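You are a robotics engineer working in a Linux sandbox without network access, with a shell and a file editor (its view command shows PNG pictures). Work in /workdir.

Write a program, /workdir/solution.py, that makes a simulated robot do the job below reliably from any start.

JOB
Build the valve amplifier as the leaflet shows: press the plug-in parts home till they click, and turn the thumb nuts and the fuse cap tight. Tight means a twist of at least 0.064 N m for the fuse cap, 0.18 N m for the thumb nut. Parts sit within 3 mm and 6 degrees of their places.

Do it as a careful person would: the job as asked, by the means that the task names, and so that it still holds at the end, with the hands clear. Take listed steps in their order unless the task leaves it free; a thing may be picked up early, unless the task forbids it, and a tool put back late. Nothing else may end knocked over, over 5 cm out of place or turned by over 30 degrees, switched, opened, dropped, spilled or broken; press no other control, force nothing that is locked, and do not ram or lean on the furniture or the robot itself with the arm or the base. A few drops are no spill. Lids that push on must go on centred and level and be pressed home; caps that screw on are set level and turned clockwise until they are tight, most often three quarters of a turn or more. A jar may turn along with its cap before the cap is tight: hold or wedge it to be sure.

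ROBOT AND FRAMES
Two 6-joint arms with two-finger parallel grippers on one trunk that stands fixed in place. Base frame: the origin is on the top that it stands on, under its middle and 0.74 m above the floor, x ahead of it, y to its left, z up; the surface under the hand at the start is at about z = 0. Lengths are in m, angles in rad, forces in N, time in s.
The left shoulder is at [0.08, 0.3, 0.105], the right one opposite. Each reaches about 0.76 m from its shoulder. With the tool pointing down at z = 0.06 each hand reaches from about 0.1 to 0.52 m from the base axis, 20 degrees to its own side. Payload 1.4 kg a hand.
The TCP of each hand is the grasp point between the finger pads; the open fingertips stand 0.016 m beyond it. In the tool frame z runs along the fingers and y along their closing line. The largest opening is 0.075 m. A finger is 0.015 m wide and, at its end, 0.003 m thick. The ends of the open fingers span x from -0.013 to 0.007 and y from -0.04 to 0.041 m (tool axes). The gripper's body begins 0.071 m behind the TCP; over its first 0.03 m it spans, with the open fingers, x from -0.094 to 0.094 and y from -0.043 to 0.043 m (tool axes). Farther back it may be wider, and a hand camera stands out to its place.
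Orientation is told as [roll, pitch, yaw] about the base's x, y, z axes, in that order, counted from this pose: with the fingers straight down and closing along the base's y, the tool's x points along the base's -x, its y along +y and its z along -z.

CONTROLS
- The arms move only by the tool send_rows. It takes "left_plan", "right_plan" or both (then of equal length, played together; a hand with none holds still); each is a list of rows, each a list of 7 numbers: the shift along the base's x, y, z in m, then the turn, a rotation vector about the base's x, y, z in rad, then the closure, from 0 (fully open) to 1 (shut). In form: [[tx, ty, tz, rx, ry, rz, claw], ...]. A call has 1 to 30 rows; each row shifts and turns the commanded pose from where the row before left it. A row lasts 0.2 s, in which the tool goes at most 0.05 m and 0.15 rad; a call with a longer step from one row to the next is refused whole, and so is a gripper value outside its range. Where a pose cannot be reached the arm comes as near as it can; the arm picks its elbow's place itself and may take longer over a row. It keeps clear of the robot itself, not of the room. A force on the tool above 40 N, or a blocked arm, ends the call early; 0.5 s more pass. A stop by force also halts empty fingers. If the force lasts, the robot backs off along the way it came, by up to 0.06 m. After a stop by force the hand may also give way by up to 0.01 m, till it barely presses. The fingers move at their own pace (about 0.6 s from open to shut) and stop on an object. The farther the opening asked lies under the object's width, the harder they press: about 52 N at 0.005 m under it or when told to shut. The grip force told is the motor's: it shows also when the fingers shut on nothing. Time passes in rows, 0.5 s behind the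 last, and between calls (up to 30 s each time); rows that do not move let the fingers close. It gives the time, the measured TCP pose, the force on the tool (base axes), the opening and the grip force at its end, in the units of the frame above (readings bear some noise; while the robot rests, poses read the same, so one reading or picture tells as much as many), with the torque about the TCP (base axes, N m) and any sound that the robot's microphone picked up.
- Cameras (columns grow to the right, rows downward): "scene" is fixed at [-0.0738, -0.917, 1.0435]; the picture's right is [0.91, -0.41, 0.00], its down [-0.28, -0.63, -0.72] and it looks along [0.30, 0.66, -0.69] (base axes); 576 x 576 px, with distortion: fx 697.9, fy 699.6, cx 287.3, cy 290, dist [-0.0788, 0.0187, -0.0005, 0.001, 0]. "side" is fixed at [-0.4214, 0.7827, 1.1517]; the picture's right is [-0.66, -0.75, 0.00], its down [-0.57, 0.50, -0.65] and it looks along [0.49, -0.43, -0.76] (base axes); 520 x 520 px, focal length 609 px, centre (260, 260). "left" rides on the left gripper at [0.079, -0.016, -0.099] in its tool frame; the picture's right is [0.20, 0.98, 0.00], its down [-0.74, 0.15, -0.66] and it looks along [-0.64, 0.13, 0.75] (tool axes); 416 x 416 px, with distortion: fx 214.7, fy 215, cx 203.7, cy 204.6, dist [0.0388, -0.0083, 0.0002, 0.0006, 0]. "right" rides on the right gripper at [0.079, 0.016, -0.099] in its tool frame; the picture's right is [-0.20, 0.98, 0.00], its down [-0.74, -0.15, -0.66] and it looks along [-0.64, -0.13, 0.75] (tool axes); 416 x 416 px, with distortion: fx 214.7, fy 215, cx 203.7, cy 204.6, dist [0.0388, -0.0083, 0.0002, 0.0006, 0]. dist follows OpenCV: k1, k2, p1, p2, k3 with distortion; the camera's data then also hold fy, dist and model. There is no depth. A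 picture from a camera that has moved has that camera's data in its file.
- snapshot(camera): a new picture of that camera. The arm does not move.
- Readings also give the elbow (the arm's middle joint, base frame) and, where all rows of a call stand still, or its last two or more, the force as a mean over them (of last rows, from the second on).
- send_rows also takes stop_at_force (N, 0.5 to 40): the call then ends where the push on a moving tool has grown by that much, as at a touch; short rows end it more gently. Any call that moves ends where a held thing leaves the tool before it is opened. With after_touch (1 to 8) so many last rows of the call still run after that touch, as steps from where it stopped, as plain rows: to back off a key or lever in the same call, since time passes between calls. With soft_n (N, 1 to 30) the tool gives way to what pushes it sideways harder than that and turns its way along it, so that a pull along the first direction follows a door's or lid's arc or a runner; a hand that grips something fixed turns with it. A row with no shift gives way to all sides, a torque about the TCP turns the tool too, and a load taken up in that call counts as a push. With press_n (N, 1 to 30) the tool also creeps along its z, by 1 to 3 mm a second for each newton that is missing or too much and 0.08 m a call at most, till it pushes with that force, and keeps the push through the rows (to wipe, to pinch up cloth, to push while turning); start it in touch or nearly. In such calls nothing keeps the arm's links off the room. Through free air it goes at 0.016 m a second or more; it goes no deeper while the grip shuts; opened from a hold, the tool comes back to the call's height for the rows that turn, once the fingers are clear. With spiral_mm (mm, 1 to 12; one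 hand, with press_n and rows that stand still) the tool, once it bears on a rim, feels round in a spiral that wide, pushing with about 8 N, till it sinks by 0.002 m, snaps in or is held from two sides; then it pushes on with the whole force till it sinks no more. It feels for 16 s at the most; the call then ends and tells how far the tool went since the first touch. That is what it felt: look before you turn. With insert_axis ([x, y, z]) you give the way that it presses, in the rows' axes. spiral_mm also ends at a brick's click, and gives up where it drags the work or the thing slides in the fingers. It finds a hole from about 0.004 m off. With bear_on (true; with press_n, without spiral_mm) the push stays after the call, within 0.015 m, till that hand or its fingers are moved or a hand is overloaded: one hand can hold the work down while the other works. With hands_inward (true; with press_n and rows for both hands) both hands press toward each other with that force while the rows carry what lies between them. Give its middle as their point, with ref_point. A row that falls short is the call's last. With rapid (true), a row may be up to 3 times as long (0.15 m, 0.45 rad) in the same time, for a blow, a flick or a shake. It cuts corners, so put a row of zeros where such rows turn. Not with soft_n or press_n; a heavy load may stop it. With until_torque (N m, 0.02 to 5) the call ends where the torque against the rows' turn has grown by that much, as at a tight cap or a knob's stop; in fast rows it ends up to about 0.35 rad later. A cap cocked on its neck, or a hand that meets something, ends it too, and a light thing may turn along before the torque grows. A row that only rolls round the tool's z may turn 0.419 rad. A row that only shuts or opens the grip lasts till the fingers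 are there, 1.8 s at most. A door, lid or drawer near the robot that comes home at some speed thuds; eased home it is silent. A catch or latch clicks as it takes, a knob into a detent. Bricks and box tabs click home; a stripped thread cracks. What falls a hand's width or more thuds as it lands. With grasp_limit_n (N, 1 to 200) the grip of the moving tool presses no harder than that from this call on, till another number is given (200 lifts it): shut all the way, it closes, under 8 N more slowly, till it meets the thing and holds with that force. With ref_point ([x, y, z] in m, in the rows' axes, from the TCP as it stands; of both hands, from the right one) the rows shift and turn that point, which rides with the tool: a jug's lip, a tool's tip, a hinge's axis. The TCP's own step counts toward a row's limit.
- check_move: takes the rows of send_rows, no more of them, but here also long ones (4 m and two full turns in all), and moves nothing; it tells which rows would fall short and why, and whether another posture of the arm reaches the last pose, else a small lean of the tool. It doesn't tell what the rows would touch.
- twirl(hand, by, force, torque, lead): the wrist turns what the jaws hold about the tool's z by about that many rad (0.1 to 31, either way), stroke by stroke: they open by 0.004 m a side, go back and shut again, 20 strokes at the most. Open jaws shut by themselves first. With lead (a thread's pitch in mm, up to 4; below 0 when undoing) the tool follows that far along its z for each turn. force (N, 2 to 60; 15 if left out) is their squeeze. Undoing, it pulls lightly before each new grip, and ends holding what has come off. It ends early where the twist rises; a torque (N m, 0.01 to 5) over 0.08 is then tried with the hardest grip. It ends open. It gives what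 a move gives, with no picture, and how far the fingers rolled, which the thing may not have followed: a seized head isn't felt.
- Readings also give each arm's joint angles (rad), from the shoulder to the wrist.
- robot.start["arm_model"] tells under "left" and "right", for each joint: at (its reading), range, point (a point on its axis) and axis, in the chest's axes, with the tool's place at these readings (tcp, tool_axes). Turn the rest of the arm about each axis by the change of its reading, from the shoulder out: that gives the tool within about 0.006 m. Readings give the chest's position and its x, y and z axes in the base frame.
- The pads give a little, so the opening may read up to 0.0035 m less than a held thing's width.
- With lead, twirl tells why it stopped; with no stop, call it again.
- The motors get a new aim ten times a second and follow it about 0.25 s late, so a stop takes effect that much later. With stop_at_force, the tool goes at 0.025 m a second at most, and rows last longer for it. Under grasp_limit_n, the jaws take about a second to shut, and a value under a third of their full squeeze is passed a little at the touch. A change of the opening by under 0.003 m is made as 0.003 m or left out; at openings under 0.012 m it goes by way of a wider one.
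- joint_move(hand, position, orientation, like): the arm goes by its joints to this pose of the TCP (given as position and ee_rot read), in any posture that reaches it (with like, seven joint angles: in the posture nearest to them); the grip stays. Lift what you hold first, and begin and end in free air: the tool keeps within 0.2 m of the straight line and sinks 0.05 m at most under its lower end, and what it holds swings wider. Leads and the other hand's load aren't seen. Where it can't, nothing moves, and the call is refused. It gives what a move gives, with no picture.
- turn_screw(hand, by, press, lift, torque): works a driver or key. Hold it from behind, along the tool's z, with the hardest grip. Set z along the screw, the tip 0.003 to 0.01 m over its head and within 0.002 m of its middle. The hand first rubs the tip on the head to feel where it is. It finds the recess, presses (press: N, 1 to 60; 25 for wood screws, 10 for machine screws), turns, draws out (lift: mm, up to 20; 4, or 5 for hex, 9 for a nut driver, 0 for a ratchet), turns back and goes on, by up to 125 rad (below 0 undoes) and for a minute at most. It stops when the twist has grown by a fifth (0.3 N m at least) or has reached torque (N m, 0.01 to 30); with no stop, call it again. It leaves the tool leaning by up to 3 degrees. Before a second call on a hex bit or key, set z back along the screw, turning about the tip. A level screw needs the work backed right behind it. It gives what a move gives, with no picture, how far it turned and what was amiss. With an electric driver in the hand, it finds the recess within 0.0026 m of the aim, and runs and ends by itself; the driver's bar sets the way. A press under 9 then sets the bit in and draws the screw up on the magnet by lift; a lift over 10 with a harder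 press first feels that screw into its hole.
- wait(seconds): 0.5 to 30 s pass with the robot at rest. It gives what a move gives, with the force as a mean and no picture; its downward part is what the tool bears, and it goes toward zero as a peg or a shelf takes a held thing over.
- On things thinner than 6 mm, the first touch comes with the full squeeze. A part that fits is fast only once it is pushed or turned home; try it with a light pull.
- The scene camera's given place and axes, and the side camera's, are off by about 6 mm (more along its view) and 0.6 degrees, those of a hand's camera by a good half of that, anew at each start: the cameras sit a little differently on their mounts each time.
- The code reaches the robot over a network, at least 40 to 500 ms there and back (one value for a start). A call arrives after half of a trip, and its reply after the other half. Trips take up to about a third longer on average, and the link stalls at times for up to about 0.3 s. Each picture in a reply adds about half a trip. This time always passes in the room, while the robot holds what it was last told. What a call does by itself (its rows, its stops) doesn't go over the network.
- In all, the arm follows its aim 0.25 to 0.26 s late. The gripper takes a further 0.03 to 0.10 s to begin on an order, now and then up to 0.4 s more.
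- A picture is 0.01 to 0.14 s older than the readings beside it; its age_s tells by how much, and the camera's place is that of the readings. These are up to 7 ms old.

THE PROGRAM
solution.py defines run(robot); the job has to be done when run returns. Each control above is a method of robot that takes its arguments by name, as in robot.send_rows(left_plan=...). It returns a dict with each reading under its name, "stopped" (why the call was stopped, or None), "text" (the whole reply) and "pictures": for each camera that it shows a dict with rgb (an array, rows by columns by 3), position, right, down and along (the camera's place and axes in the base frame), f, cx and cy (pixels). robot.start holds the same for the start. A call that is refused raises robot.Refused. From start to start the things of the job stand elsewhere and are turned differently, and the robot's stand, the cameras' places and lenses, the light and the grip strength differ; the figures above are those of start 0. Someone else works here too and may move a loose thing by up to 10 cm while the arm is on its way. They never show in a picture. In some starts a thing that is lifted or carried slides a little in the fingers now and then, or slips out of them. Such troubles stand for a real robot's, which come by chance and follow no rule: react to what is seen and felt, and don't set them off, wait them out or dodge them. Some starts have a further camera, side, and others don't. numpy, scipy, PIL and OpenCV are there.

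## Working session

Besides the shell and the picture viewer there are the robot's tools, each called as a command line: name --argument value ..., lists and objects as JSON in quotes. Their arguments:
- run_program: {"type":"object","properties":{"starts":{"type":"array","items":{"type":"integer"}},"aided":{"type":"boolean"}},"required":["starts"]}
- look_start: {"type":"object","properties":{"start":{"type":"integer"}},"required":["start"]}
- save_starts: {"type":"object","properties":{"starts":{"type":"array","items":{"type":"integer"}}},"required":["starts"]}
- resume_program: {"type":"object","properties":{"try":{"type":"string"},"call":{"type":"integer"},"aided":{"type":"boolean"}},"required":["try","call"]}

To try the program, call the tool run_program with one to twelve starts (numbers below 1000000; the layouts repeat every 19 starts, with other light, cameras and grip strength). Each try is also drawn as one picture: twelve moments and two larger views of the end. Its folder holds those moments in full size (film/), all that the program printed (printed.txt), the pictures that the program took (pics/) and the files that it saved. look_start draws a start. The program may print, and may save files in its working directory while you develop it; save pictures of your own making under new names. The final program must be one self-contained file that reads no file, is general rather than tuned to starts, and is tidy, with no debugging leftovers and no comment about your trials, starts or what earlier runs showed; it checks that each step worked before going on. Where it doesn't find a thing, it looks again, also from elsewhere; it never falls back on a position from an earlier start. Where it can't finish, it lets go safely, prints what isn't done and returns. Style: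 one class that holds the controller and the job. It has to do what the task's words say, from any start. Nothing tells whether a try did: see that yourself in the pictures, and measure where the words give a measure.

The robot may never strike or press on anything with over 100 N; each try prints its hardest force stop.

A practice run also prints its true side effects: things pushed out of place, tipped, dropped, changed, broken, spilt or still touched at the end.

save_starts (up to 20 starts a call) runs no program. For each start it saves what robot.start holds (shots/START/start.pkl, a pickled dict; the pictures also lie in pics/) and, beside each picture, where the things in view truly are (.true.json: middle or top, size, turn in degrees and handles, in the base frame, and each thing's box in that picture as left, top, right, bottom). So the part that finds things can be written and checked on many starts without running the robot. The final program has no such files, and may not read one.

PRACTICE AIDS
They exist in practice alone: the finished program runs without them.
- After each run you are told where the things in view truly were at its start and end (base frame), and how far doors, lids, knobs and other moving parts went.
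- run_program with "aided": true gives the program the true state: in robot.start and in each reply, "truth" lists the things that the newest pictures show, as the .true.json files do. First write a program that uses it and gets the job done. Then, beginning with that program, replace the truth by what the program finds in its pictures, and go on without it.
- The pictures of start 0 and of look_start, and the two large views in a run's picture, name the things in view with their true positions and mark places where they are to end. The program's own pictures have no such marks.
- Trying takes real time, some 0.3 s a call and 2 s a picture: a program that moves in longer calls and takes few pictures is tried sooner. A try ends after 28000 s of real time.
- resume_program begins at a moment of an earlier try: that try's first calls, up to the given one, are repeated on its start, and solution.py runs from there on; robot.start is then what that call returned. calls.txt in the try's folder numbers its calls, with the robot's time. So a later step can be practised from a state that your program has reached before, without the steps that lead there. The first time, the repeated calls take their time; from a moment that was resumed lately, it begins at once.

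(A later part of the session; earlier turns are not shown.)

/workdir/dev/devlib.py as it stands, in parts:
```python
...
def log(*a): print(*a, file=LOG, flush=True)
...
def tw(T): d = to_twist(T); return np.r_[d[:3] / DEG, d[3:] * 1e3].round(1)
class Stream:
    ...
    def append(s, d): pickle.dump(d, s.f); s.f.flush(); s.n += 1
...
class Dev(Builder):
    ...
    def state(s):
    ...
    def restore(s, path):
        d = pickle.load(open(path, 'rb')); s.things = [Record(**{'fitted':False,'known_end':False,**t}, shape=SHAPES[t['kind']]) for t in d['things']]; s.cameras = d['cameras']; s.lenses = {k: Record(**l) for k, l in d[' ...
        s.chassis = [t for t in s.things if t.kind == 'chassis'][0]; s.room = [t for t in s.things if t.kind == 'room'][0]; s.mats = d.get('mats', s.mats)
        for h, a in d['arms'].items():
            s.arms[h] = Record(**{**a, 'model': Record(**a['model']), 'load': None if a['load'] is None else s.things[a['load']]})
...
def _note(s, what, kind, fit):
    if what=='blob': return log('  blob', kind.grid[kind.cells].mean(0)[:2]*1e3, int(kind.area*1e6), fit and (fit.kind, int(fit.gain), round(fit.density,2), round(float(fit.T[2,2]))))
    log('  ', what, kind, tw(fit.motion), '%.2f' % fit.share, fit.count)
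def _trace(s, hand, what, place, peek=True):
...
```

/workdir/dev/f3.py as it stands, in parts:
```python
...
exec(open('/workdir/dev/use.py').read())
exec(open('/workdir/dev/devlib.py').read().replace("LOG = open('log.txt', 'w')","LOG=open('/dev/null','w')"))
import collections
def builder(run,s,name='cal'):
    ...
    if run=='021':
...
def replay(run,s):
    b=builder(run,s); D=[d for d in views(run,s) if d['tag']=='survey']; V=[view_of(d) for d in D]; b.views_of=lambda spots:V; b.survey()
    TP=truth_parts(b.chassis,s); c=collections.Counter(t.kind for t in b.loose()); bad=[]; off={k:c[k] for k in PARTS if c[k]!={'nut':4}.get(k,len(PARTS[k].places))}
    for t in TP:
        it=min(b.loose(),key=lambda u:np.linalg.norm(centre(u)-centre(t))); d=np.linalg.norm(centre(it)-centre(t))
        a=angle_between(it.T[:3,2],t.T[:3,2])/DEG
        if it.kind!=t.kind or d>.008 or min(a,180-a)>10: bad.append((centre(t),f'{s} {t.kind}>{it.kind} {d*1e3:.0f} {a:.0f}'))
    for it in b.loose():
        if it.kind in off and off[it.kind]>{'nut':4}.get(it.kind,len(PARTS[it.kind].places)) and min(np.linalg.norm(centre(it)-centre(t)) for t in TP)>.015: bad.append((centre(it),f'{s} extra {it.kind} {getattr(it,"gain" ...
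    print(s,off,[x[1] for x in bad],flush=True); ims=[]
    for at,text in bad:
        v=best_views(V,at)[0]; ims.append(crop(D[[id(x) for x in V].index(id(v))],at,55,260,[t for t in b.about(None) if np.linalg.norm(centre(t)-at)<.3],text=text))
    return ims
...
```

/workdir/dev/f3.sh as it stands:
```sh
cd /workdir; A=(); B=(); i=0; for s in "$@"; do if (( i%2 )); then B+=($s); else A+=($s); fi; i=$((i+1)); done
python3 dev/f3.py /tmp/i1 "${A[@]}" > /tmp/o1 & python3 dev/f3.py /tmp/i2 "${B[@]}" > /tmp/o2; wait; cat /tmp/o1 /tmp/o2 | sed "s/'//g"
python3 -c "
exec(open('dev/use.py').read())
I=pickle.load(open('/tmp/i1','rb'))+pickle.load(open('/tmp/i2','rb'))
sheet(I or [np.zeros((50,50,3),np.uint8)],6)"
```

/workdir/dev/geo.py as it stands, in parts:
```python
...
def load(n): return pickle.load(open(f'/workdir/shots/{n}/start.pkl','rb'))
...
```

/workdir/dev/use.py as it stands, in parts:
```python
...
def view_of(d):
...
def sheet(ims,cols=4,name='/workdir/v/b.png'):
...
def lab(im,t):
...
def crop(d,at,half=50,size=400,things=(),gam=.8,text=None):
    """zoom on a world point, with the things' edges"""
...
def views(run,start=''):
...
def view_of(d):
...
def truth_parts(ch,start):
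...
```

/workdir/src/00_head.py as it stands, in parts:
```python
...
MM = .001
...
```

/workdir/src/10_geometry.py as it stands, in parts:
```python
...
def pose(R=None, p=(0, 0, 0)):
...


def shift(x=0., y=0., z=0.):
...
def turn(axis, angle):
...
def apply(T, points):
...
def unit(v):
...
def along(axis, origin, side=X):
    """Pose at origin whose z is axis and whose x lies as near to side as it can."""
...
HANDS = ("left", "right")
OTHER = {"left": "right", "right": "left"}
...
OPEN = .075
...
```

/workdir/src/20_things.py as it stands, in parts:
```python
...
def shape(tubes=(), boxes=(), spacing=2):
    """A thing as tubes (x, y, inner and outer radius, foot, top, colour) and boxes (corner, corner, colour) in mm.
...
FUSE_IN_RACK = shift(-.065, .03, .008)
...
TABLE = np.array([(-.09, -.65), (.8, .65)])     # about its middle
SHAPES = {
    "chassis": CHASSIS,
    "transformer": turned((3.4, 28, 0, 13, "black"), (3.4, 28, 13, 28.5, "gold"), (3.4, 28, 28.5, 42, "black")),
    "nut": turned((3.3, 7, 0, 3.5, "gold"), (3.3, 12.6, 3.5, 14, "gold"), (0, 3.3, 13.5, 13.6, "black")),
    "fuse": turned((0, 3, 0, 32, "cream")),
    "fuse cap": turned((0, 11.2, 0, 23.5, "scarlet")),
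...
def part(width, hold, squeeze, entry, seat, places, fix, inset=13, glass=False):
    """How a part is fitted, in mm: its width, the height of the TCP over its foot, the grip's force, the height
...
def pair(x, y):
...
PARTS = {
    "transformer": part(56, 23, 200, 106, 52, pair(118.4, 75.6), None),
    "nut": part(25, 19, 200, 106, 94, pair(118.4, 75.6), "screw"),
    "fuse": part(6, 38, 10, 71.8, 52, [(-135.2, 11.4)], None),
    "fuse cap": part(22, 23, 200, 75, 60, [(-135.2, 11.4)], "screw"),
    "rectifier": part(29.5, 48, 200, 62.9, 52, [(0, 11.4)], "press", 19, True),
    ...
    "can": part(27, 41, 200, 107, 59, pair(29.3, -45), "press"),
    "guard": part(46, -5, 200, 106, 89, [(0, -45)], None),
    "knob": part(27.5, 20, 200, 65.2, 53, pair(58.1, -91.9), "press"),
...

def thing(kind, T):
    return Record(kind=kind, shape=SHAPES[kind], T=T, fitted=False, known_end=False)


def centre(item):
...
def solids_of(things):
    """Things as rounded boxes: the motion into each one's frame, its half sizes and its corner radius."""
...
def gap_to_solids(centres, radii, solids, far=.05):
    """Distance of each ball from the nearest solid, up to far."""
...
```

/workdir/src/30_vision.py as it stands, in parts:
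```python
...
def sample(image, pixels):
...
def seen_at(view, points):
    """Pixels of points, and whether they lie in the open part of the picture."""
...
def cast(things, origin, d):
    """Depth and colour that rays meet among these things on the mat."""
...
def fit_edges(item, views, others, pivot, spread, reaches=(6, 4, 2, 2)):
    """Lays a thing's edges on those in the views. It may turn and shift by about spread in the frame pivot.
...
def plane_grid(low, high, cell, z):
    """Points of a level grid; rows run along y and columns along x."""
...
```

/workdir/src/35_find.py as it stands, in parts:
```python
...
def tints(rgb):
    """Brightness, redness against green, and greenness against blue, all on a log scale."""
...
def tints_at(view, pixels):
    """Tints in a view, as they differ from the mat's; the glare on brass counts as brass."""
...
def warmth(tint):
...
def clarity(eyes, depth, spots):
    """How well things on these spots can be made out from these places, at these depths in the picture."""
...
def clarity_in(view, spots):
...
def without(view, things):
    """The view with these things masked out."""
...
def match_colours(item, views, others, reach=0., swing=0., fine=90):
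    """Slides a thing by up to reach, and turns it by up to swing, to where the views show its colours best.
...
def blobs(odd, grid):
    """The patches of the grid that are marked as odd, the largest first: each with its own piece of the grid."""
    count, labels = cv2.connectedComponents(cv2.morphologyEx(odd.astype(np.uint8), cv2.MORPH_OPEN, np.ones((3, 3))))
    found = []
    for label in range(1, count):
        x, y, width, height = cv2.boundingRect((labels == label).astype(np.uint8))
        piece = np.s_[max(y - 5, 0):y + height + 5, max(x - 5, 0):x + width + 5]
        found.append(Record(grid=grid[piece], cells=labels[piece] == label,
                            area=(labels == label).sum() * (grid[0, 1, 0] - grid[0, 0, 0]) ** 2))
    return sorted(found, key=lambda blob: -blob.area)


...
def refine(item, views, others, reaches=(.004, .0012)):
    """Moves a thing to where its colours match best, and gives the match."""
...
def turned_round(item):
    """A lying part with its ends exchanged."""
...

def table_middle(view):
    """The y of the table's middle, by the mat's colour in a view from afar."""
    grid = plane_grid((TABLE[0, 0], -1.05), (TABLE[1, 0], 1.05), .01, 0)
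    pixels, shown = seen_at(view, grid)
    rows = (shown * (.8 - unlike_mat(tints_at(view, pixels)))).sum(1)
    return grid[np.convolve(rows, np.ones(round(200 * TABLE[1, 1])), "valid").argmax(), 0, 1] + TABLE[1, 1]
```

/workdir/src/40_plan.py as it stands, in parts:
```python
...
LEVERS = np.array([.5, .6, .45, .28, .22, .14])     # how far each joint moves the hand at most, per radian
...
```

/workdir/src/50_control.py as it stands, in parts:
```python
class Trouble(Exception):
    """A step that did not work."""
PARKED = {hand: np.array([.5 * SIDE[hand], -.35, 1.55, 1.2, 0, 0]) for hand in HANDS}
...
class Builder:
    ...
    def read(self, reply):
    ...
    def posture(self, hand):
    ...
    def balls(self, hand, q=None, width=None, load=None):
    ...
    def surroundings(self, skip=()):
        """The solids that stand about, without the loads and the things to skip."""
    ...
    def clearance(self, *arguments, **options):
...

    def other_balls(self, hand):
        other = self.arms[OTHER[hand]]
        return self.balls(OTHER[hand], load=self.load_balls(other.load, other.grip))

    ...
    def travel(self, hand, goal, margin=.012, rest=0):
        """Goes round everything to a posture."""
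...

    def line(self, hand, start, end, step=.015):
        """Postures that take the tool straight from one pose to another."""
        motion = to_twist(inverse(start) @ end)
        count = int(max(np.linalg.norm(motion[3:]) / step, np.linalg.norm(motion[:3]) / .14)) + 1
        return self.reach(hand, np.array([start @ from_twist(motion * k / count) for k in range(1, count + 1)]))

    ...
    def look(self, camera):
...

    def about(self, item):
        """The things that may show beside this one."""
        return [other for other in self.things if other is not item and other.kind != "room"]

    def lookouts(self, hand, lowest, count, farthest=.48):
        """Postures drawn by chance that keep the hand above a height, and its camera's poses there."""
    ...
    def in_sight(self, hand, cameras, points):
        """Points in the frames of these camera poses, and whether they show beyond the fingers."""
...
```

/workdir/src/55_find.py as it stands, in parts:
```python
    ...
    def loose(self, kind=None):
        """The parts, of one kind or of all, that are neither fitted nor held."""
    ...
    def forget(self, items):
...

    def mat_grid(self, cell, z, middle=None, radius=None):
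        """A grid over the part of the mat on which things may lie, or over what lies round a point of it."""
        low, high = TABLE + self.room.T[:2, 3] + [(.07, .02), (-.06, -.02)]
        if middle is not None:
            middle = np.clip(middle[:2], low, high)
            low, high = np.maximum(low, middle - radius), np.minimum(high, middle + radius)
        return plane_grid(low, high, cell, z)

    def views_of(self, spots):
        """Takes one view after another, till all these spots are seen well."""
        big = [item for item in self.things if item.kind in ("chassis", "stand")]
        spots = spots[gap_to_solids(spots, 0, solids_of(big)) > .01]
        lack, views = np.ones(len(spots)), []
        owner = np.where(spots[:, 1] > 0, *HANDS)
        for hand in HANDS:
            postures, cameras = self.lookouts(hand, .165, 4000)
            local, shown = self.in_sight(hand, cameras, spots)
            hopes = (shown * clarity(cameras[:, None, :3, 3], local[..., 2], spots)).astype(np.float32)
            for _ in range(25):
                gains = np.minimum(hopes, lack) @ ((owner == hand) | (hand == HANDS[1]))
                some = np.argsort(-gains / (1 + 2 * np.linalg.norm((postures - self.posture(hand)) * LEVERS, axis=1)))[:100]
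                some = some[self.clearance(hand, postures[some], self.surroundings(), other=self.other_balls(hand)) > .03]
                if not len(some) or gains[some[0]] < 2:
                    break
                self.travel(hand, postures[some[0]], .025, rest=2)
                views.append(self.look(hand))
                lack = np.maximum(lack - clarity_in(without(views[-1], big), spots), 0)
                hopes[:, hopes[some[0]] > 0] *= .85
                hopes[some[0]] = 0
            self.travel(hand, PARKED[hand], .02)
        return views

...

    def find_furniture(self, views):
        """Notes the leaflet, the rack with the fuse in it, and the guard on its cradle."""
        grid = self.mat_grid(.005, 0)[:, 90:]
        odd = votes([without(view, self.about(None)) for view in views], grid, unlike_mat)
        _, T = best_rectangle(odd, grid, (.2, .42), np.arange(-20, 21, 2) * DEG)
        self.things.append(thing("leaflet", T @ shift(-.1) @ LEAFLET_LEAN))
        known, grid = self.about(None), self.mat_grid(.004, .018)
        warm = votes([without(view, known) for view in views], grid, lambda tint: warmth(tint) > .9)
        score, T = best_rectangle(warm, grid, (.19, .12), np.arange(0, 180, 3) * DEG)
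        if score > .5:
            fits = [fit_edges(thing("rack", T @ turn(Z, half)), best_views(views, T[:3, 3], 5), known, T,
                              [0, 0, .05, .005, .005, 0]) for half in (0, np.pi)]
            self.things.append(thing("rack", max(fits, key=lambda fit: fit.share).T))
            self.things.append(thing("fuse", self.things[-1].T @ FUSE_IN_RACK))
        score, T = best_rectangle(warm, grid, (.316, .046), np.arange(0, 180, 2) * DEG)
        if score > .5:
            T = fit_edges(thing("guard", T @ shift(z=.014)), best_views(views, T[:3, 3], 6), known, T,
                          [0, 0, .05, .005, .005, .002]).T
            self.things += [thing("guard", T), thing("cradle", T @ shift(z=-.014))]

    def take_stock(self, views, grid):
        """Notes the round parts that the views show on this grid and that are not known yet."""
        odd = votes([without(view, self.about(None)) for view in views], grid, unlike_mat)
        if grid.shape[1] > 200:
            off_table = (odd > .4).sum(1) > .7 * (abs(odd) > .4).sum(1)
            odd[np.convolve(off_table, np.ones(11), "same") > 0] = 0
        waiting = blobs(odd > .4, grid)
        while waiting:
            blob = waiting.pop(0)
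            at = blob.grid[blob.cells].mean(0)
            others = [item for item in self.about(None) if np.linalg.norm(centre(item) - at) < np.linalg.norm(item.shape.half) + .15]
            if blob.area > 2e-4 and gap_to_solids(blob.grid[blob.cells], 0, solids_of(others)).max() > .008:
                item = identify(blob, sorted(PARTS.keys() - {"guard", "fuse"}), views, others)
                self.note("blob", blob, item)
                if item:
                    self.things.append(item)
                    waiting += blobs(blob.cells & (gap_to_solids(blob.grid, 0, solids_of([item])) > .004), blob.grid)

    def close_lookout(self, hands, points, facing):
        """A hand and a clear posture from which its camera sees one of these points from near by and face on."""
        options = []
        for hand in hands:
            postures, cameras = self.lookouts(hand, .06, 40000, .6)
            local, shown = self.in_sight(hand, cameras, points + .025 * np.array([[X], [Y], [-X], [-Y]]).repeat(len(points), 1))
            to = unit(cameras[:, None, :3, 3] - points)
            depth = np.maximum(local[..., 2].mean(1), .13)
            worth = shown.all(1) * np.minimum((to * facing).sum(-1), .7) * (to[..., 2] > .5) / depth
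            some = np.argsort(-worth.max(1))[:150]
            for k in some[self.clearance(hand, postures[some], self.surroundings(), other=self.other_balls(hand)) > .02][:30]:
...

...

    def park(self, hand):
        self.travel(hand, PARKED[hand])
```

View /workdir/v/b.png

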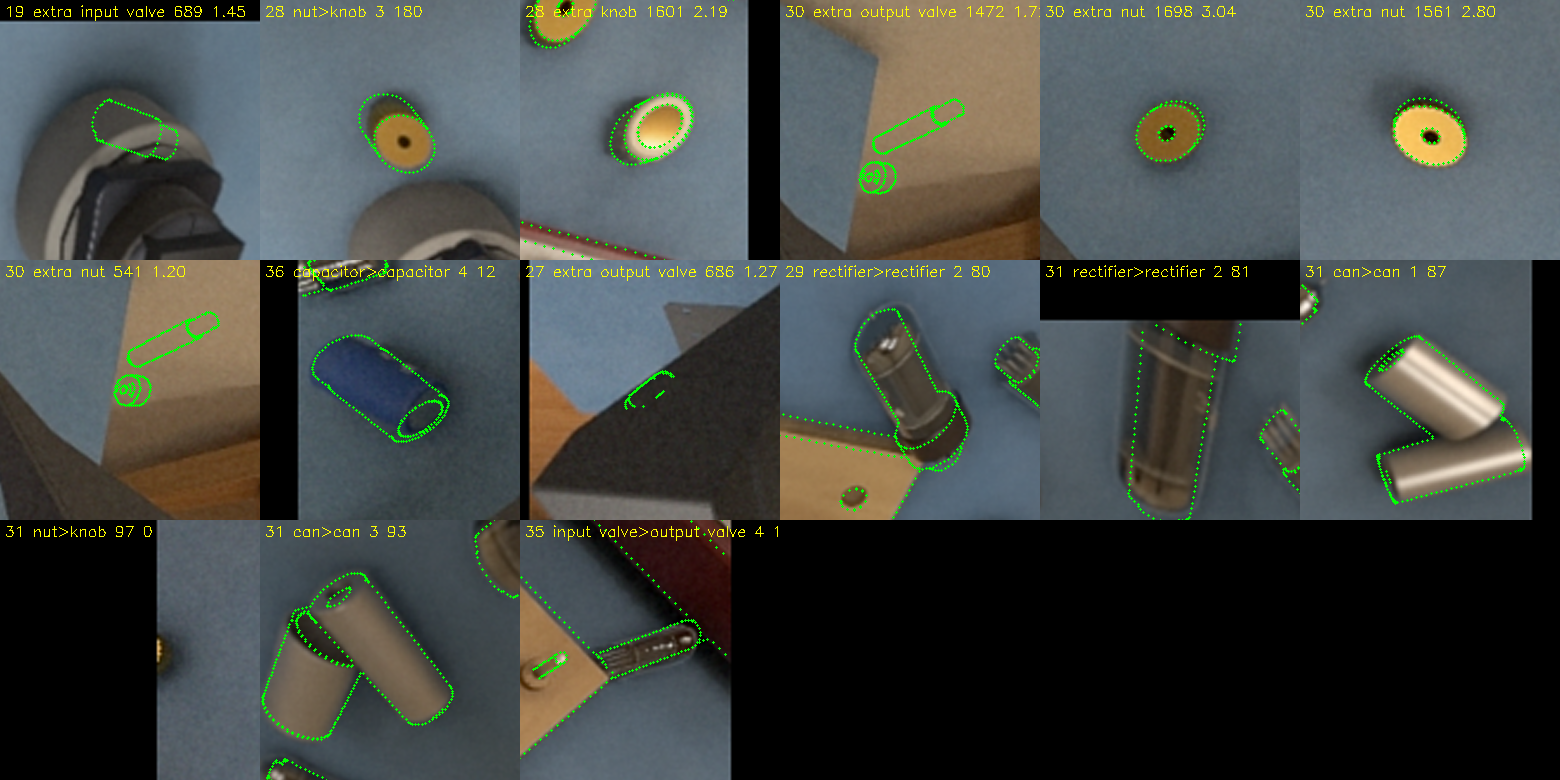

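```bash
cd /workdir && cat > dev/f4.py <<'E'
# re-identifies lying parts from the close end views
exec(open('/workdir/dev/f3.py').read().split("if __name__")[0])
out=[]
for s in map(int,sys.argv[2:]):
    b=builder('022',s,'survey'); D=views('022',s); items=list(b.things)
    for k,it in enumerate(items):
        W=[d for d in D if d['tag']==f'inspect {k}']
        if not W: continue
        V=[view_of(d) for d in W]; b.things=[t for t in items if t is not it]; n=len(b.things); c=centre(it)
        b.take_stock(V,b.mat_grid(.002,.01,c,.07)); new=b.things[n:]
        if not new: print(s,it.kind,'gone'); continue
        t=min(new,key=lambda t:np.linalg.norm(centre(t)-c)); others=[o for o in b.about(t) if np.linalg.norm(centre(o)-c)<.3]
        g=[]
        for u in (thing(t.kind,t.T),turned_round(t)):
            refine(u,V,others); g.append(match_colours(u,V,others,.0005,0,400).gain)
        r=(g[0]-g[1])/g[0]
        out.append((t.kind,r,s,len(new),[crop(d,centre(t),42,150,[t],text=f'{s} {r:.2f} {len(new)}{"" if t.kind==it.kind else "!"}') for d in W]+[crop(d,centre(t),42,150,text='') for d in W]))
pickle.dump(out,open(sys.argv[1],'wb'))
E
cat > dev/f4b.py <<'E'
exec(open('/workdir/dev/use.py').read())
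O=pickle.load(open('/tmp/i1','rb'))+pickle.load(open('/tmp/i2','rb')); ims=[]
for k in sorted({o[0] for o in O}):
    L=sorted([o for o in O if o[0]==k],key=lambda o:o[1]); print(k,' '.join('%.2f'%o[1] for o in L),[o[2] for o in L if o[3]>1])
    for o in L[:int(sys.argv[1])]:
        if len(sys.argv)<3 or k==sys.argv[2]: ims+=(o[4]+[o[4][0]*0]*4)[:4]
sheet(ims,12)
E
time (python3 dev/f4.py /tmp/i1 29 30 31 32 33 34 & python3 dev/f4.py /tmp/i2 35 36 37 43 44 45; wait); python3 dev/f4b.py 4
```

```text
37 capacitor gone
43 capacitor gone
43 can gone
43 capacitor gone
29 capacitor gone
30 can gone
31 capacitor gone
31 capacitor gone
34 can gone
can 0.00 0.01 0.02 0.02 0.03 0.03 0.03 0.04 0.05 0.05 0.05 0.06 0.06 0.06 0.06 0.07 0.08 0.08 0.08 0.09 0.10 0.12 0.18 [31]
capacitor 0.13 0.18 0.26 0.26 0.26 0.27 0.28 0.32 0.33 0.37 0.38 0.39 0.40 0.40 0.42 0.44 0.51 0.52 [34]
input valve 0.01 0.02 0.03 0.03 0.04 0.04 0.04 0.05 0.05 0.05 0.05 0.05 0.06 0.07 0.07 0.07 0.07 0.07 0.08 0.08 0.08 0.09 0.10 []
nut 0.17 0.22 [35, 33]
output valve -0.01 0.00 0.02 0.03 0.03 0.03 0.03 0.04 0.04 0.04 0.05 0.05 0.05 0.05 0.06 0.06 0.06 0.06 0.07 0.07 0.07 0.08 0.08 0.10 [31]
rectifier -0.00 0.18 0.19 0.19 0.20 0.25 0.26 0.26 0.29 0.32 0.32 [31]
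real	0m28.161s
user	0m52.217s
sys	0m0.557s
```

View /workdir/v/b.png

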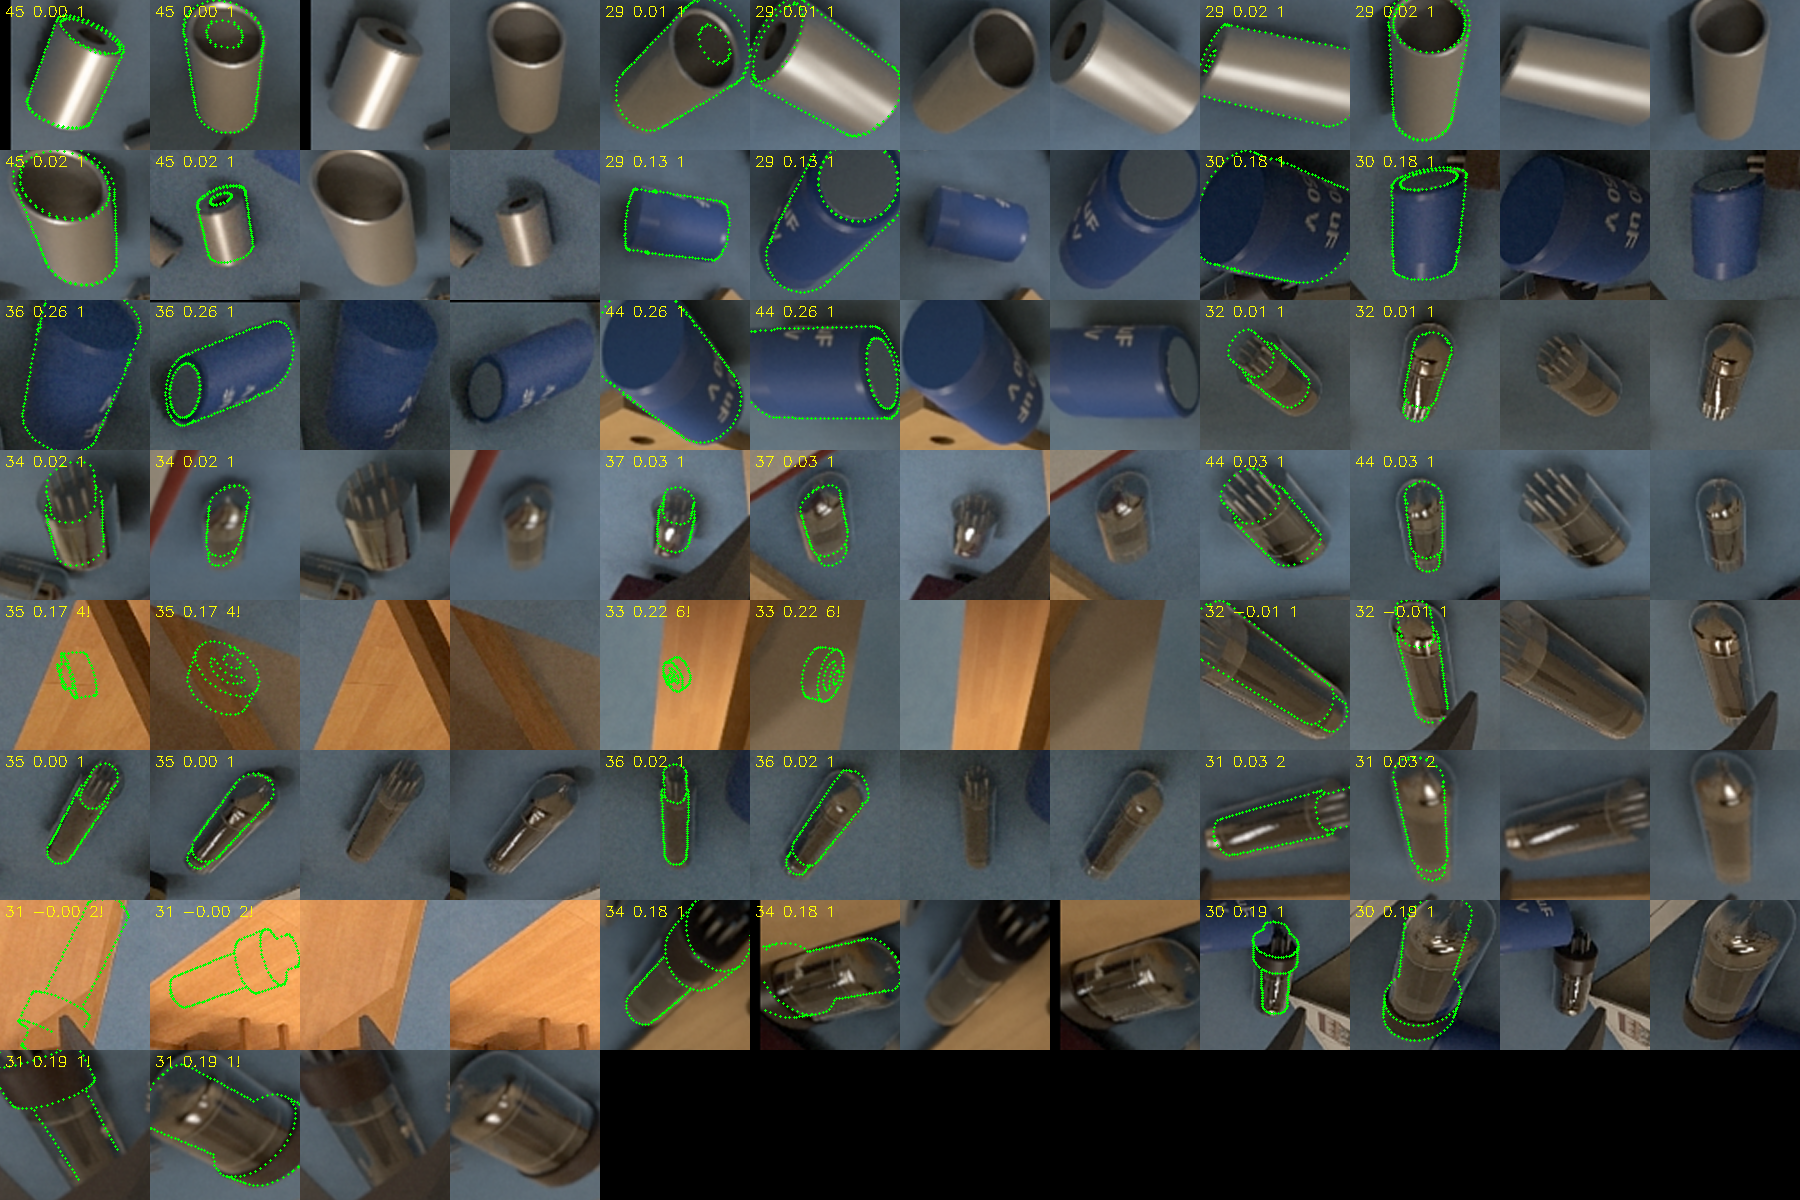

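```bash
cd /workdir && cat > dev/f5.py <<'E'
# collects lying parts with their close views
exec(open('/workdir/dev/f3.py').read().split("if __name__")[0])
out=[]
for s in (29,30,31,32,33,34,35,36,37,43,44,45):
    b=builder('022',s,'survey'); D=views('022',s); items=list(b.things); TP=truth_parts(b.chassis,s)
    for k,it in enumerate(items):
        W=[d for d in D if d['tag']==f'inspect {k}']
        if len(W)<2: continue
        c=centre(it); t=min(TP,key=lambda t:np.linalg.norm(centre(t)-c)); ok=np.linalg.norm(centre(t)-c)<.008 and t.kind==it.kind
        if it.density<.8 if hasattr(it,'density') else False: continue
        others=[(o.kind,o.T) for o in b.about(it) if np.linalg.norm(centre(o)-c)<.3]
        out.append(dict(s=s,kind=it.kind,T=it.T,W=W,others=others,dot=float(t.T[:3,2]@it.T[:3,2]) if ok else None))
pickle.dump(out,open('/tmp/ends.pkl','wb')); print(len(out))
for k in sorted({o['kind'] for o in out}): print(k,[o['dot'] and round(o['dot'],1) for o in out if o['kind']==k])
E
python3 dev/f5.py; cat > /tmp/t.py <<'E'
exec(open('/workdir/dev/use.py').read())
O=pickle.load(open('/tmp/ends.pkl','rb')); ims=[]
for o in O:
    if 'valve' not in o['kind'] or o['dot'] is None or abs(o['dot'])<.9: continue
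    V=[view_of(d) for d in o['W']]; it=thing(o['kind'],o['T']); 
    if o['dot']<0: it=turned_round(it)
    others=[thing(*x) for x in o['others']]; refine(it,V,others)
    L=2*it.shape.middle[2]; row=[]
    for end in (0,1):
        p=apply(it.T,[0,0,L*end]); out=(2*end-1)*it.T[:3,2]; v=max(V,key=lambda v:unit(v.T[:3,3]-p)@out)
        side=unit(np.cross(out,v.T[:3,3]-p)); a,bb=np.meshgrid(np.arange(-14,14,.33),np.arange(10,-30,-.33))
        P=p+MM*(a[...,None]*side+bb[...,None]*out); row.append(sample(v.rgb,seen_at(v,P)[0]))
    ims.append(np.clip(np.hstack(row)*1.6,0,255).astype(np.uint8))
sheet(ims,8)
E
python3 /tmp/t.py
```

```text
110
can [-1.0, None, -1.0, -1.0, None, None, None, 1.0, None, -1.0, -1.0, 1.0, 1.0, -1.0, 1.0, 1.0, 1.0, None, 1.0, 1.0, 1.0, 1.0, 1.0, -1.0]
capacitor [1.0, None, 1.0, None, 1.0, None, 1.0, None, 1.0, None, 1.0, None, 1.0, None, None, 1.0, None, 1.0, 1.0, None, None, 1.0, None, 1.0]
input valve [1.0, 1.0, 1.0, 1.0, 1.0, 1.0, 1.0, 1.0, 1.0, 1.0, 1.0, 1.0, 1.0, 1.0, 1.0, 1.0, 1.0, 1.0, 1.0, 1.0, 1.0, 1.0, 1.0]
output valve [1.0, 1.0, 1.0, 1.0, 1.0, None, 1.0, None, 1.0, 1.0, 1.0, 1.0, 1.0, 1.0, 1.0, 1.0, 1.0, 1.0, 1.0, 1.0, 1.0, 1.0, 1.0, 1.0, 1.0, 1.0]
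rectifier [0.2, 1.0, 1.0, 1.0, 1.0, None, 1.0, 1.0, 1.0, 1.0, 1.0, 1.0]
transformer [None]
```

View /workdir/v/b.png

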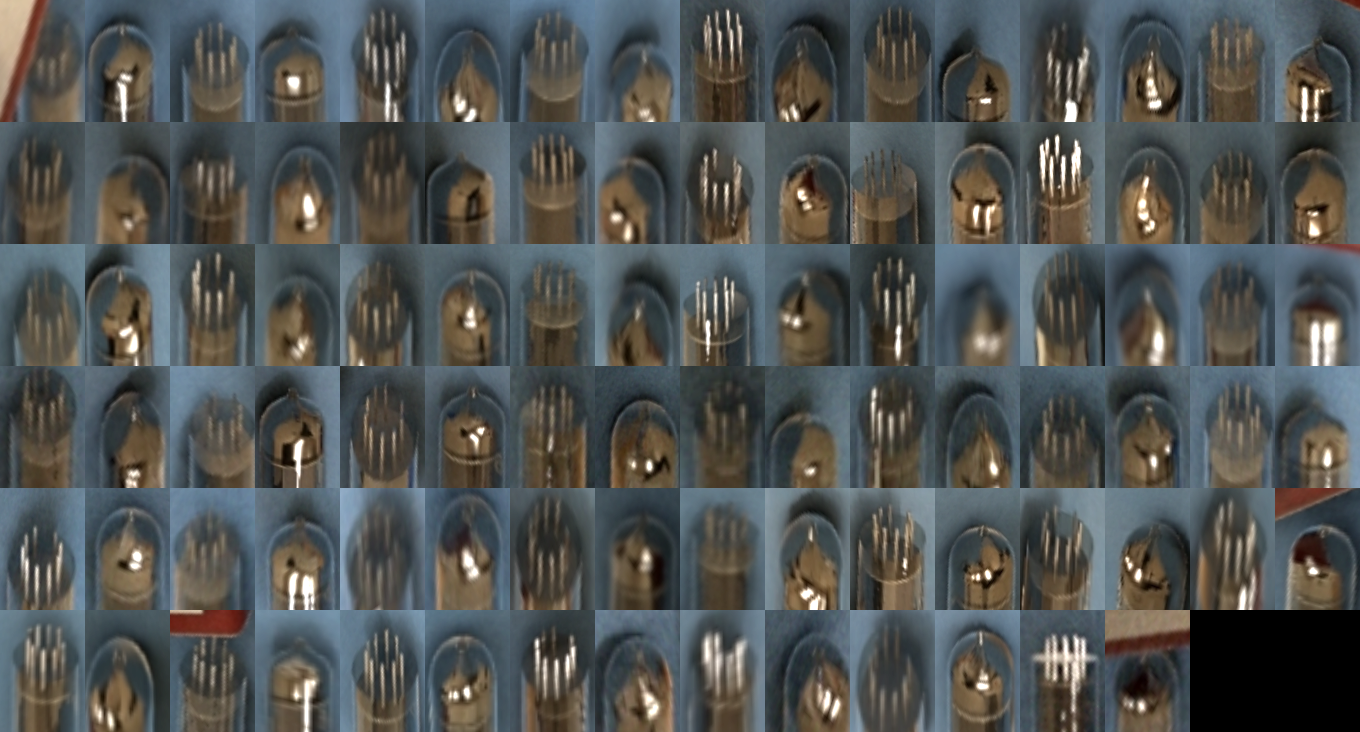

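```bash
cd /workdir && cat > /tmp/t.py <<'E'
exec(open('/workdir/dev/use.py').read())
O=pickle.load(open('/tmp/ends.pkl','rb')); ims=[]; R={}
def stripes(v,p,out):
    side=unit(np.cross(out,v.T[:3,3]-p)); a,bb=np.meshgrid(np.arange(-8,8.1,.5),np.arange(0,-12,-.5))
    level=tints(sample(v.image,seen_at(v,p+MM*(a[...,None]*side+bb[...,None]*out))[0]))[...,0]
    x,y=(np.abs(np.diff(level[::1],2,axis=k)).mean() for k in (1,0)) if 0 else (np.abs(level[:,4:]-2*level[:,2:-2]+level[:,:-4]).mean(),np.abs(level[4:]-2*level[2:-2]+level[:-4]).mean())
    return np.log(x/y)
def face(v,T,r0,r1):
    r,a=np.meshgrid(np.linspace(r0,r1,4)*MM,np.arange(24)*np.pi/12)
    return np.median(tints_at(v,seen_at(v,apply(T,np.stack([r*np.cos(a),r*np.sin(a),0*a],-1)))[0]).reshape(-1,3),0)
for o in O:
    V=[view_of(d) for d in o['W']]; it=thing(o['kind'],o['T']); 
    others=[thing(*x) for x in o['others']]; m=refine(it,V,others)
    if m.density<.5: print('low',o['s'],o['kind'],m.density,m.gain); continue
    if o['kind'] in('can','capacitor'):
        f=fit_edges(it,V,others,pose(None,centre(it)),[0,0,.1,.004,.004,.001],(5,3,2)); it.T=f.T
    L=2*it.shape.middle[2]; row=[]; F=[]
    for end in (0,1):
        p=apply(it.T,[0,0,L*end]); out=(2*end-1)*it.T[:3,2]; v=max(V,key=lambda v:unit(v.T[:3,3]-p)@out); E=it.T@shift(z=L*end)
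        if 'valve' in o['kind']: F.append(stripes(v,p,out))
        elif o['kind']=='can': F.append(face(v,E,7.5,10)[0]-face(v,E,0,4)[0]); F.append(face(v,E,7.5,10)[0])
        elif o['kind']=='capacitor': F.append(warmth(face(v,E,0,10)))
        a,bb=np.meshgrid(np.arange(-20,20,.5),np.arange(20,-20,-.5)); e=along(out,p,np.cross(Z,out))
        row.append(np.clip(sample(v.rgb,seen_at(v,apply(e,MM*np.stack([a,bb,0*a],-1)))[0])*1.5,0,255).astype(np.uint8))
    if o['kind']=='can': ims.append(lab(np.hstack(row),'%.1f %.1f|%.1f %.1f'%tuple(F)))
    R.setdefault(o['kind'],[]).append(F)
np.set_printoptions(precision=2)
for k,F in R.items():
    if k in('can','rectifier','transformer'): continue
    F=np.array(F); print(k,'foot',np.sort(F[:,0]),'\n top',np.sort(F[:,1]),'\n diff',np.sort(F[:,0]-F[:,1]))
sheet(ims,6)
E
python3 /tmp/t.py
```

```text
low 31 output valve -1.9807087572048885 -2089.6321191841243
low 34 can 0.3285407784904964 347.6413890660365
low 43 can 0.05846649154291736 71.2560363770747
capacitor foot [-0.7  -0.65 -0.61 -0.6  -0.59 -0.58 -0.57 -0.54 -0.54 -0.53 -0.53 -0.52 -0.51 -0.48 -0.48 -0.46 -0.46 -0.45 -0.41 -0.37 -0.33 -0.27 -0.12  0.3 ] 
 top [0.01 0.03 0.04 0.04 0.06 0.06 0.07 0.08 0.08 0.08 0.11 0.12 0.16 0.16 0.16 0.18 0.18 0.19 0.19 0.21 0.22 0.23 0.27 0.3 ] 
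 diff [-0.89 -0.72 -0.71 -0.7  -0.69 -0.68 -0.67 -0.66 -0.65 -0.64 -0.64 -0.64 -0.61 -0.6  -0.6  -0.58 -0.57 -0.57 -0.55 -0.55 -0.52 -0.45 -0.28  0.  ]
output valve foot [0.94 1.   1.03 1.18 1.34 1.43 1.5  1.57 1.59 1.59 1.61 1.64 1.68 1.74 1.79 1.85 1.89 1.92 1.96 1.97 2.02 2.1  2.11 2.19 2.53] 
 top [-0.57 -0.48 -0.48 -0.35 -0.34 -0.22 -0.08 -0.07  0.1   0.27  0.29  0.29  0.35  0.43  0.44  0.44  0.57  0.72  0.76  0.77  0.85  0.86  0.92  0.99  1.01] 
 diff [0.51 0.63 0.67 0.74 0.74 0.86 0.87 0.87 0.93 1.06 1.08 1.17 1.35 1.4  1.53 1.56 1.66 1.67 1.76 1.81 1.92 2.37 2.4  2.44 2.68]
input valve foot [1.34 1.35 1.35 1.4  1.47 1.49 1.51 1.52 1.57 1.59 1.6  1.73 1.76 1.85 1.92 1.94 1.97 1.98 2.09 2.2  2.22 2.24 2.26] 
 top [-0.52 -0.41 -0.38 -0.37 -0.28 -0.22 -0.09 -0.05  0.11  0.12  0.13  0.2   0.27  0.41  0.44  0.66  0.66  0.7   0.72  1.    1.04  1.08  1.19] 
 diff [0.28 0.69 0.8  0.88 0.94 1.08 1.21 1.32 1.4  1.4  1.54 1.54 1.62 1.64 1.68 1.76 1.77 1.77 1.92 2.02 2.09 2.13 2.44]
```

View /workdir/v/b.png

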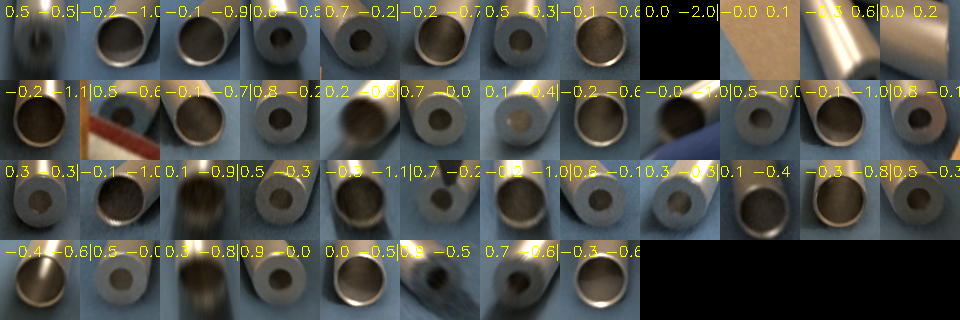

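```bash
cd /workdir && python3 - <<'E'
p='src/35_find.py'; s=open(p).read()
s=s.replace('''def table_middle(view):''','''def top_look(kind, view, T):
    """How much the end of a valve or can, from which T's z points out, looks like its top: no pins, or a lid."""
    if kind == "can":
        a, r = np.meshgrid(np.arange(24) * np.pi / 12, np.array([1, 2.5, 4, 7.5, 9, 10]) * MM)
        face = tints_at(view, seen_at(view, apply(T, np.stack([r * np.cos(a), r * np.sin(a), 0 * a], -1)))[0])
        hole, lid = np.median(face.reshape(2, -1, 3), 1)
        return lid[0] - (hole[0] + warmth(lid)) / 2
    T = along(T[:3, 2], T[:3, 3], view.T[:3, 3] - T[:3, 3])
    strip = plane_grid((-8 * MM, -12 * MM), (8 * MM, 0), MM / 2, 0)[..., [2, 0, 1]]
    level = tints(sample(view.image, seen_at(view, apply(T, strip))[0]))[..., 0]
    lengthwise, crosswise = (abs(v[4:] - 2 * v[2:-2] + v[:-4]).mean() + 1e-4 for v in (level, level.T))
    return math.log(lengthwise / crosswise)


def ends_of(item):
    """The foot and the top of a round part, as poses whose z points out of it."""
    return item.T @ turn(X, np.pi), item.T @ shift(z=2 * item.shape.middle[2])


def right_way_round(item, views, others):
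    """How strongly views of its foot and of its top say that a lying part points as noted; negative for the other way."""
    if item.kind in ("can", "input valve", "output valve"):
        foot, top = (top_look(item.kind, view, T) for view, T in zip(views, ends_of(item)))
        return top - foot
    gains = [refine(either, views, others).gain for either in (item, turned_round(item))]
    return 3 * (gains[0] - gains[1]) / max(*gains, 500)


def table_middle(view):''')
s=s.replace('''        found.append(Record(grid=grid[piece], cells=labels[piece] == label,
                            area=(labels == label).sum() * (grid[0, 1, 0] - grid[0, 0, 0]) ** 2))
    return sorted(found, key=lambda blob: -blob.area)''','''        area = (labels == label).sum() * (grid[0, 1, 0] - grid[0, 0, 0]) ** 2
        if area > 2e-4 and 0 < x < odd.shape[1] - width and 0 < y < odd.shape[0] - height:
            found.append(Record(grid=grid[piece], cells=labels[piece] == label, area=area))
    return sorted(found, key=lambda blob: -blob.area)''').replace("The patches of the grid that are marked as odd, the largest first: each","The patches inside the grid that are marked as odd, the largest first: each")
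open(p,'w').write(s)

p='src/55_find.py'; s=open(p).read()
s=s.replace('''        if grid.shape[1] > 200:
            off_table = (odd > .4).sum(1) > .7 * (abs(odd) > .4).sum(1)
            odd[np.convolve(off_table, np.ones(11), "same") > 0] = 0
''','').replace("if blob.area > 2e-4 and gap","if gap")
old=s[s.index('    def mat_grid'):s.index('    def views_of')]
s=s.replace(old,'''    def mat_grid(self, cell, z, border=0., middle=None, radius=None):
        """A grid over the mat less a border, or over what lies round a point of it."""
        low, high = TABLE + self.room.T[:2, 3] + [[border], [-border]]
        if middle is not None:
            middle = np.clip(middle[:2], low, high)
            low, high = np.maximum(low, middle - radius), np.minimum(high, middle + radius)
        return plane_grid(low, high, cell, z)

''')
old=s[s.index('    def views_of'):s.index('    def find_furniture')]
s=s.replace(old,'''    def views_of(self, spots, wanted=1.):
        """Takes one view after another, till all these spots are seen as clearly as wanted."""
        big = [item for item in self.things if item.kind in ("chassis", "stand")]
        spots = spots.reshape(-1, 3)
        spots = spots[gap_to_solids(spots, 0, solids_of(big)) > .01]
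        lack, views = np.full(len(spots), wanted), []
        owner = np.where(spots[:, 1] > 0, *HANDS)
        for hand in HANDS:
            postures, cameras = self.lookouts(hand, .165, 4000)
            local, shown = self.in_sight(hand, cameras, spots)
            hopes = (shown * clarity(cameras[:, None, :3, 3], local[..., 2], spots)).astype(np.float32)
            for _ in range(25):
                gains = np.minimum(hopes, lack) @ ((owner == hand) | (hand == HANDS[1]))
                some = np.argsort(-gains / (1 + 2 * np.linalg.norm((postures - self.posture(hand)) * LEVERS, axis=1)))[:100]
                some = some[self.is_clear(hand, postures[some], .03)]
                if not len(some) or gains[some[0]] < 2:
                    break
                views.append(self.look_from(hand, postures[some[0]], .025))
                lack = np.maximum(lack - clarity_in(without(views[-1], big), spots), 0)
                hopes[:, hopes[some[0]] > 0] *= .85
                hopes[some[0]] = 0
        return views

    def survey(self):
        """Looks the whole mat over, and notes anew everything that lies on it."""
        views = self.views_of(self.mat_grid(.03, .01, .06))
        self.forget(self.loose() + [item for item in self.things if item.kind in ("leaflet", "rack", "cradle")])
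        self.find_furniture(views)
        self.take_stock(views, self.mat_grid(.002, .01, .03))

    def look_round(self, at, radius):
        """Notes anew the round parts that lie near a point."""
        views = self.views_of(self.mat_grid(radius / 4, .01, .06, at, radius), 2.)
        self.forget([item for item in self.loose() if item.kind in ROUND and abs(centre(item) - at)[:2].max() < radius])
        self.take_stock(views, self.mat_grid(.002, .01, .03, at, radius + .06))

    def surplus(self, kind):
        """How many more loose parts of a kind are noted than are still to be fitted."""
        return sum(item.kind == kind for item in self.things) - len(PARTS[kind].places)

    def check_stock(self):
        """Looks again at the parts of each kind of which there seem to be too many."""
        for item in sorted(self.loose(), key=lambda item: item.gain):
            if self.surplus(item.kind) > 0 and any(item is other for other in self.things):
                self.look_round(centre(item), .05)

''')
s=s.replace('sorted(PARTS.keys() - {"guard", "fuse"})','ROUND')
s=s.replace("grid = self.mat_grid(.005, 0)[:, 90:]","grid = self.mat_grid(.005, 0, .04)[:, 96:]").replace("self.mat_grid(.004, .018)","self.mat_grid(.004, .018, .04)")
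s=s.replace('''            self.things.append(thing("fuse", self.things[-1].T @ FUSE_IN_RACK))''','''            if self.surplus("fuse") < 0:
                self.things.append(thing("fuse", self.things[-1].T @ FUSE_IN_RACK))''').replace('''        if score > .5:
            T = fit_edges(thing("guard"''','''        if score > .5 and self.surplus("guard") < 0:
            T = fit_edges(thing("guard"''')
old=s[s.index('    def close_lookout'):]
s=s.replace(old,'''    def close_view(self, T):
        """A view of the point T from near by, and as far as can be along its z."""
        point, options = T[:3, 3], []
        for hand in HANDS:
            postures, cameras = self.lookouts(hand, .07, 40000, .6)
            local, shown = self.in_sight(hand, cameras, point + .025 * np.array([X, Y, -X, -Y]))
            to = unit(cameras[:, :3, 3] - point)
            worth = shown.all(1) * (np.minimum(to @ T[:3, 2], .7) + .1) * (to[:, 2] > .5) / np.maximum(local[..., 2].mean(1), .13)
            some = np.argsort(-worth)[:150]
            for k in some[self.is_clear(hand, postures[some], .02)][:30]:
                eye = cameras[k, :3, 3]
                if worth[k] > 0 and cast(self.about(None), eye, (point - eye)[None])[0][0] > .88:
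                    options.append((worth[k] - np.linalg.norm((postures[k] - self.posture(hand)) * LEVERS), hand, postures[k]))
        if not options:
            raise Trouble("no camera gets a close view")
        return self.look_from(*max(options, key=lambda option: option[0])[1:])

    def inspect(self, item):
        """Looks at the ends of a lying part till it is clear which is its foot."""
        evidence, others = .2 * (item.kind != "can"), self.about(item)
        for _ in range(3):
            views = [self.close_view(T) for T in ends_of(item)]
            if refine(item, views, others, (.006, .002)).density < .4:
                return self.look_round(centre(item), .13)
            if not PARTS[item.kind].glass:
                item.T = fit_edges(item, views, others, pose(None, centre(item)), [0, 0, .1, .004, .004, .001], (5, 3, 2)).T
            evidence += right_way_round(item, views, others)
            self.note("ends", item.kind, evidence)
            if abs(evidence) > .5:
                break
        if evidence < 0:
            item.T = turned_round(item).T
            refine(item, views, others)
        item.known_end = True
''')
open(p,'w').write(s)

p='src/20_things.py'; s=open(p).read()
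s=s.replace('''"nut": part(25, 19, 200, 106, 94, pair(118.4, 75.6), "screw"),''','''"nut": part(25, 19, 200, 106, 94, pair(118.4, 75.6) + pair(145.4, -45), "screw"),''')
s=s.replace('"guard": part(46, -5,','"guard": part(46, 9,')
s=s.replace('''

def thing(kind, T):
    return Record(kind=kind, shape=SHAPES[kind], T=T, fitted=False, known_end=False)''','''ROUND = [kind for kind in PARTS if kind not in ("fuse", "guard")]      # the parts that stand or lie on the mat
STEPS = [(kind, number) for kind in PARTS for number in range(min(len(PARTS[kind].places), 2))]
STEPS[-2:-2] = [("nut", 2), ("nut", 3)]


def thing(kind, T):
    return Record(kind=kind, shape=SHAPES[kind], T=T, fitted=False, known_end=False, gain=0.)''')
open(p,'w').write(s)

p='src/50_control.py'; s=open(p).read()
s=s.replace('''    def other_balls(self, hand):''','''    def is_clear(self, hand, postures, margin):
        """Whether these postures keep a margin from everything, with the other arm parked."""
        parked = self.balls(OTHER[hand], PARKED[OTHER[hand]], OPEN)
        return self.clearance(hand, postures, self.surroundings(), other=parked) > margin

    def other_balls(self, hand):''')
s=s.replace('''    def line(self, hand, start''','''    def park(self, hand):
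        if abs(self.posture(hand) - PARKED[hand]).max() > .1:
            self.travel(hand, PARKED[hand], .02)

    def line(self, hand, start''')
s=s.replace('''    def about(self, item):''','''    def look_from(self, hand, posture, margin=.015):
        self.park(OTHER[hand])
        self.travel(hand, posture, margin, rest=2)
        return self.look(hand)

    def about(self, item):''')
open(p,'w').write(s)
p='dev/devlib.py'; s=open(p).read()
s=s.replace("    log('  ', what, kind, tw(fit.motion)","    if not hasattr(fit,'motion'): return log('  ', what, kind, fit)\n    log('  ', what, kind, tw(fit.motion)").replace("{'fitted':False,'known_end':False,**t}","{'fitted':False,'known_end':False,'gain':0,**t}")
open(p,'w').write(s)
p='dev/f3.py'; s=open(p).read()
s=s.replace("b.survey()\n","b.survey()\n    import os; os.makedirs('/workdir/dev/states',exist_ok=True); pickle.dump(b.state(),open(f'/workdir/dev/states/{s%19}.pkl','wb'))\n").replace("{'nut':4}.get(k,len(PARTS[k].places))","len(PARTS[k].places)")
open(p,'w').write(s)
E
time bash dev/f3.sh 19 20 21 22 23 27 28 29 30 31 32 33 34 35 36 37 43 44 45
```

```text
19 {input valve: 3} [19 extra input valve 689 1.45]
21 {} []
23 {} []
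28 {nut: 3, knob: 3} [28 nut>knob 3 180, 28 extra knob 1601 2.19]
30 {} []
32 {} []
34 {} []
36 {} [36 capacitor>capacitor 4 12]
43 {} []
45 {} []
20 {} []
22 {} []
27 {output valve: 3} [27 extra output valve 763 1.33]
29 {} [29 rectifier>rectifier 2 80]
31 {nut: 3} [31 rectifier>rectifier 2 81, 31 can>can 1 87, 31 nut>knob 97 0, 31 can>can 3 93]
33 {} []
35 {input valve: 1, output valve: 3} [35 input valve>output valve 4 175]
37 {} []
44 {} []
real	1m49.838s
user	3m22.509s
sys	0m5.007s
```

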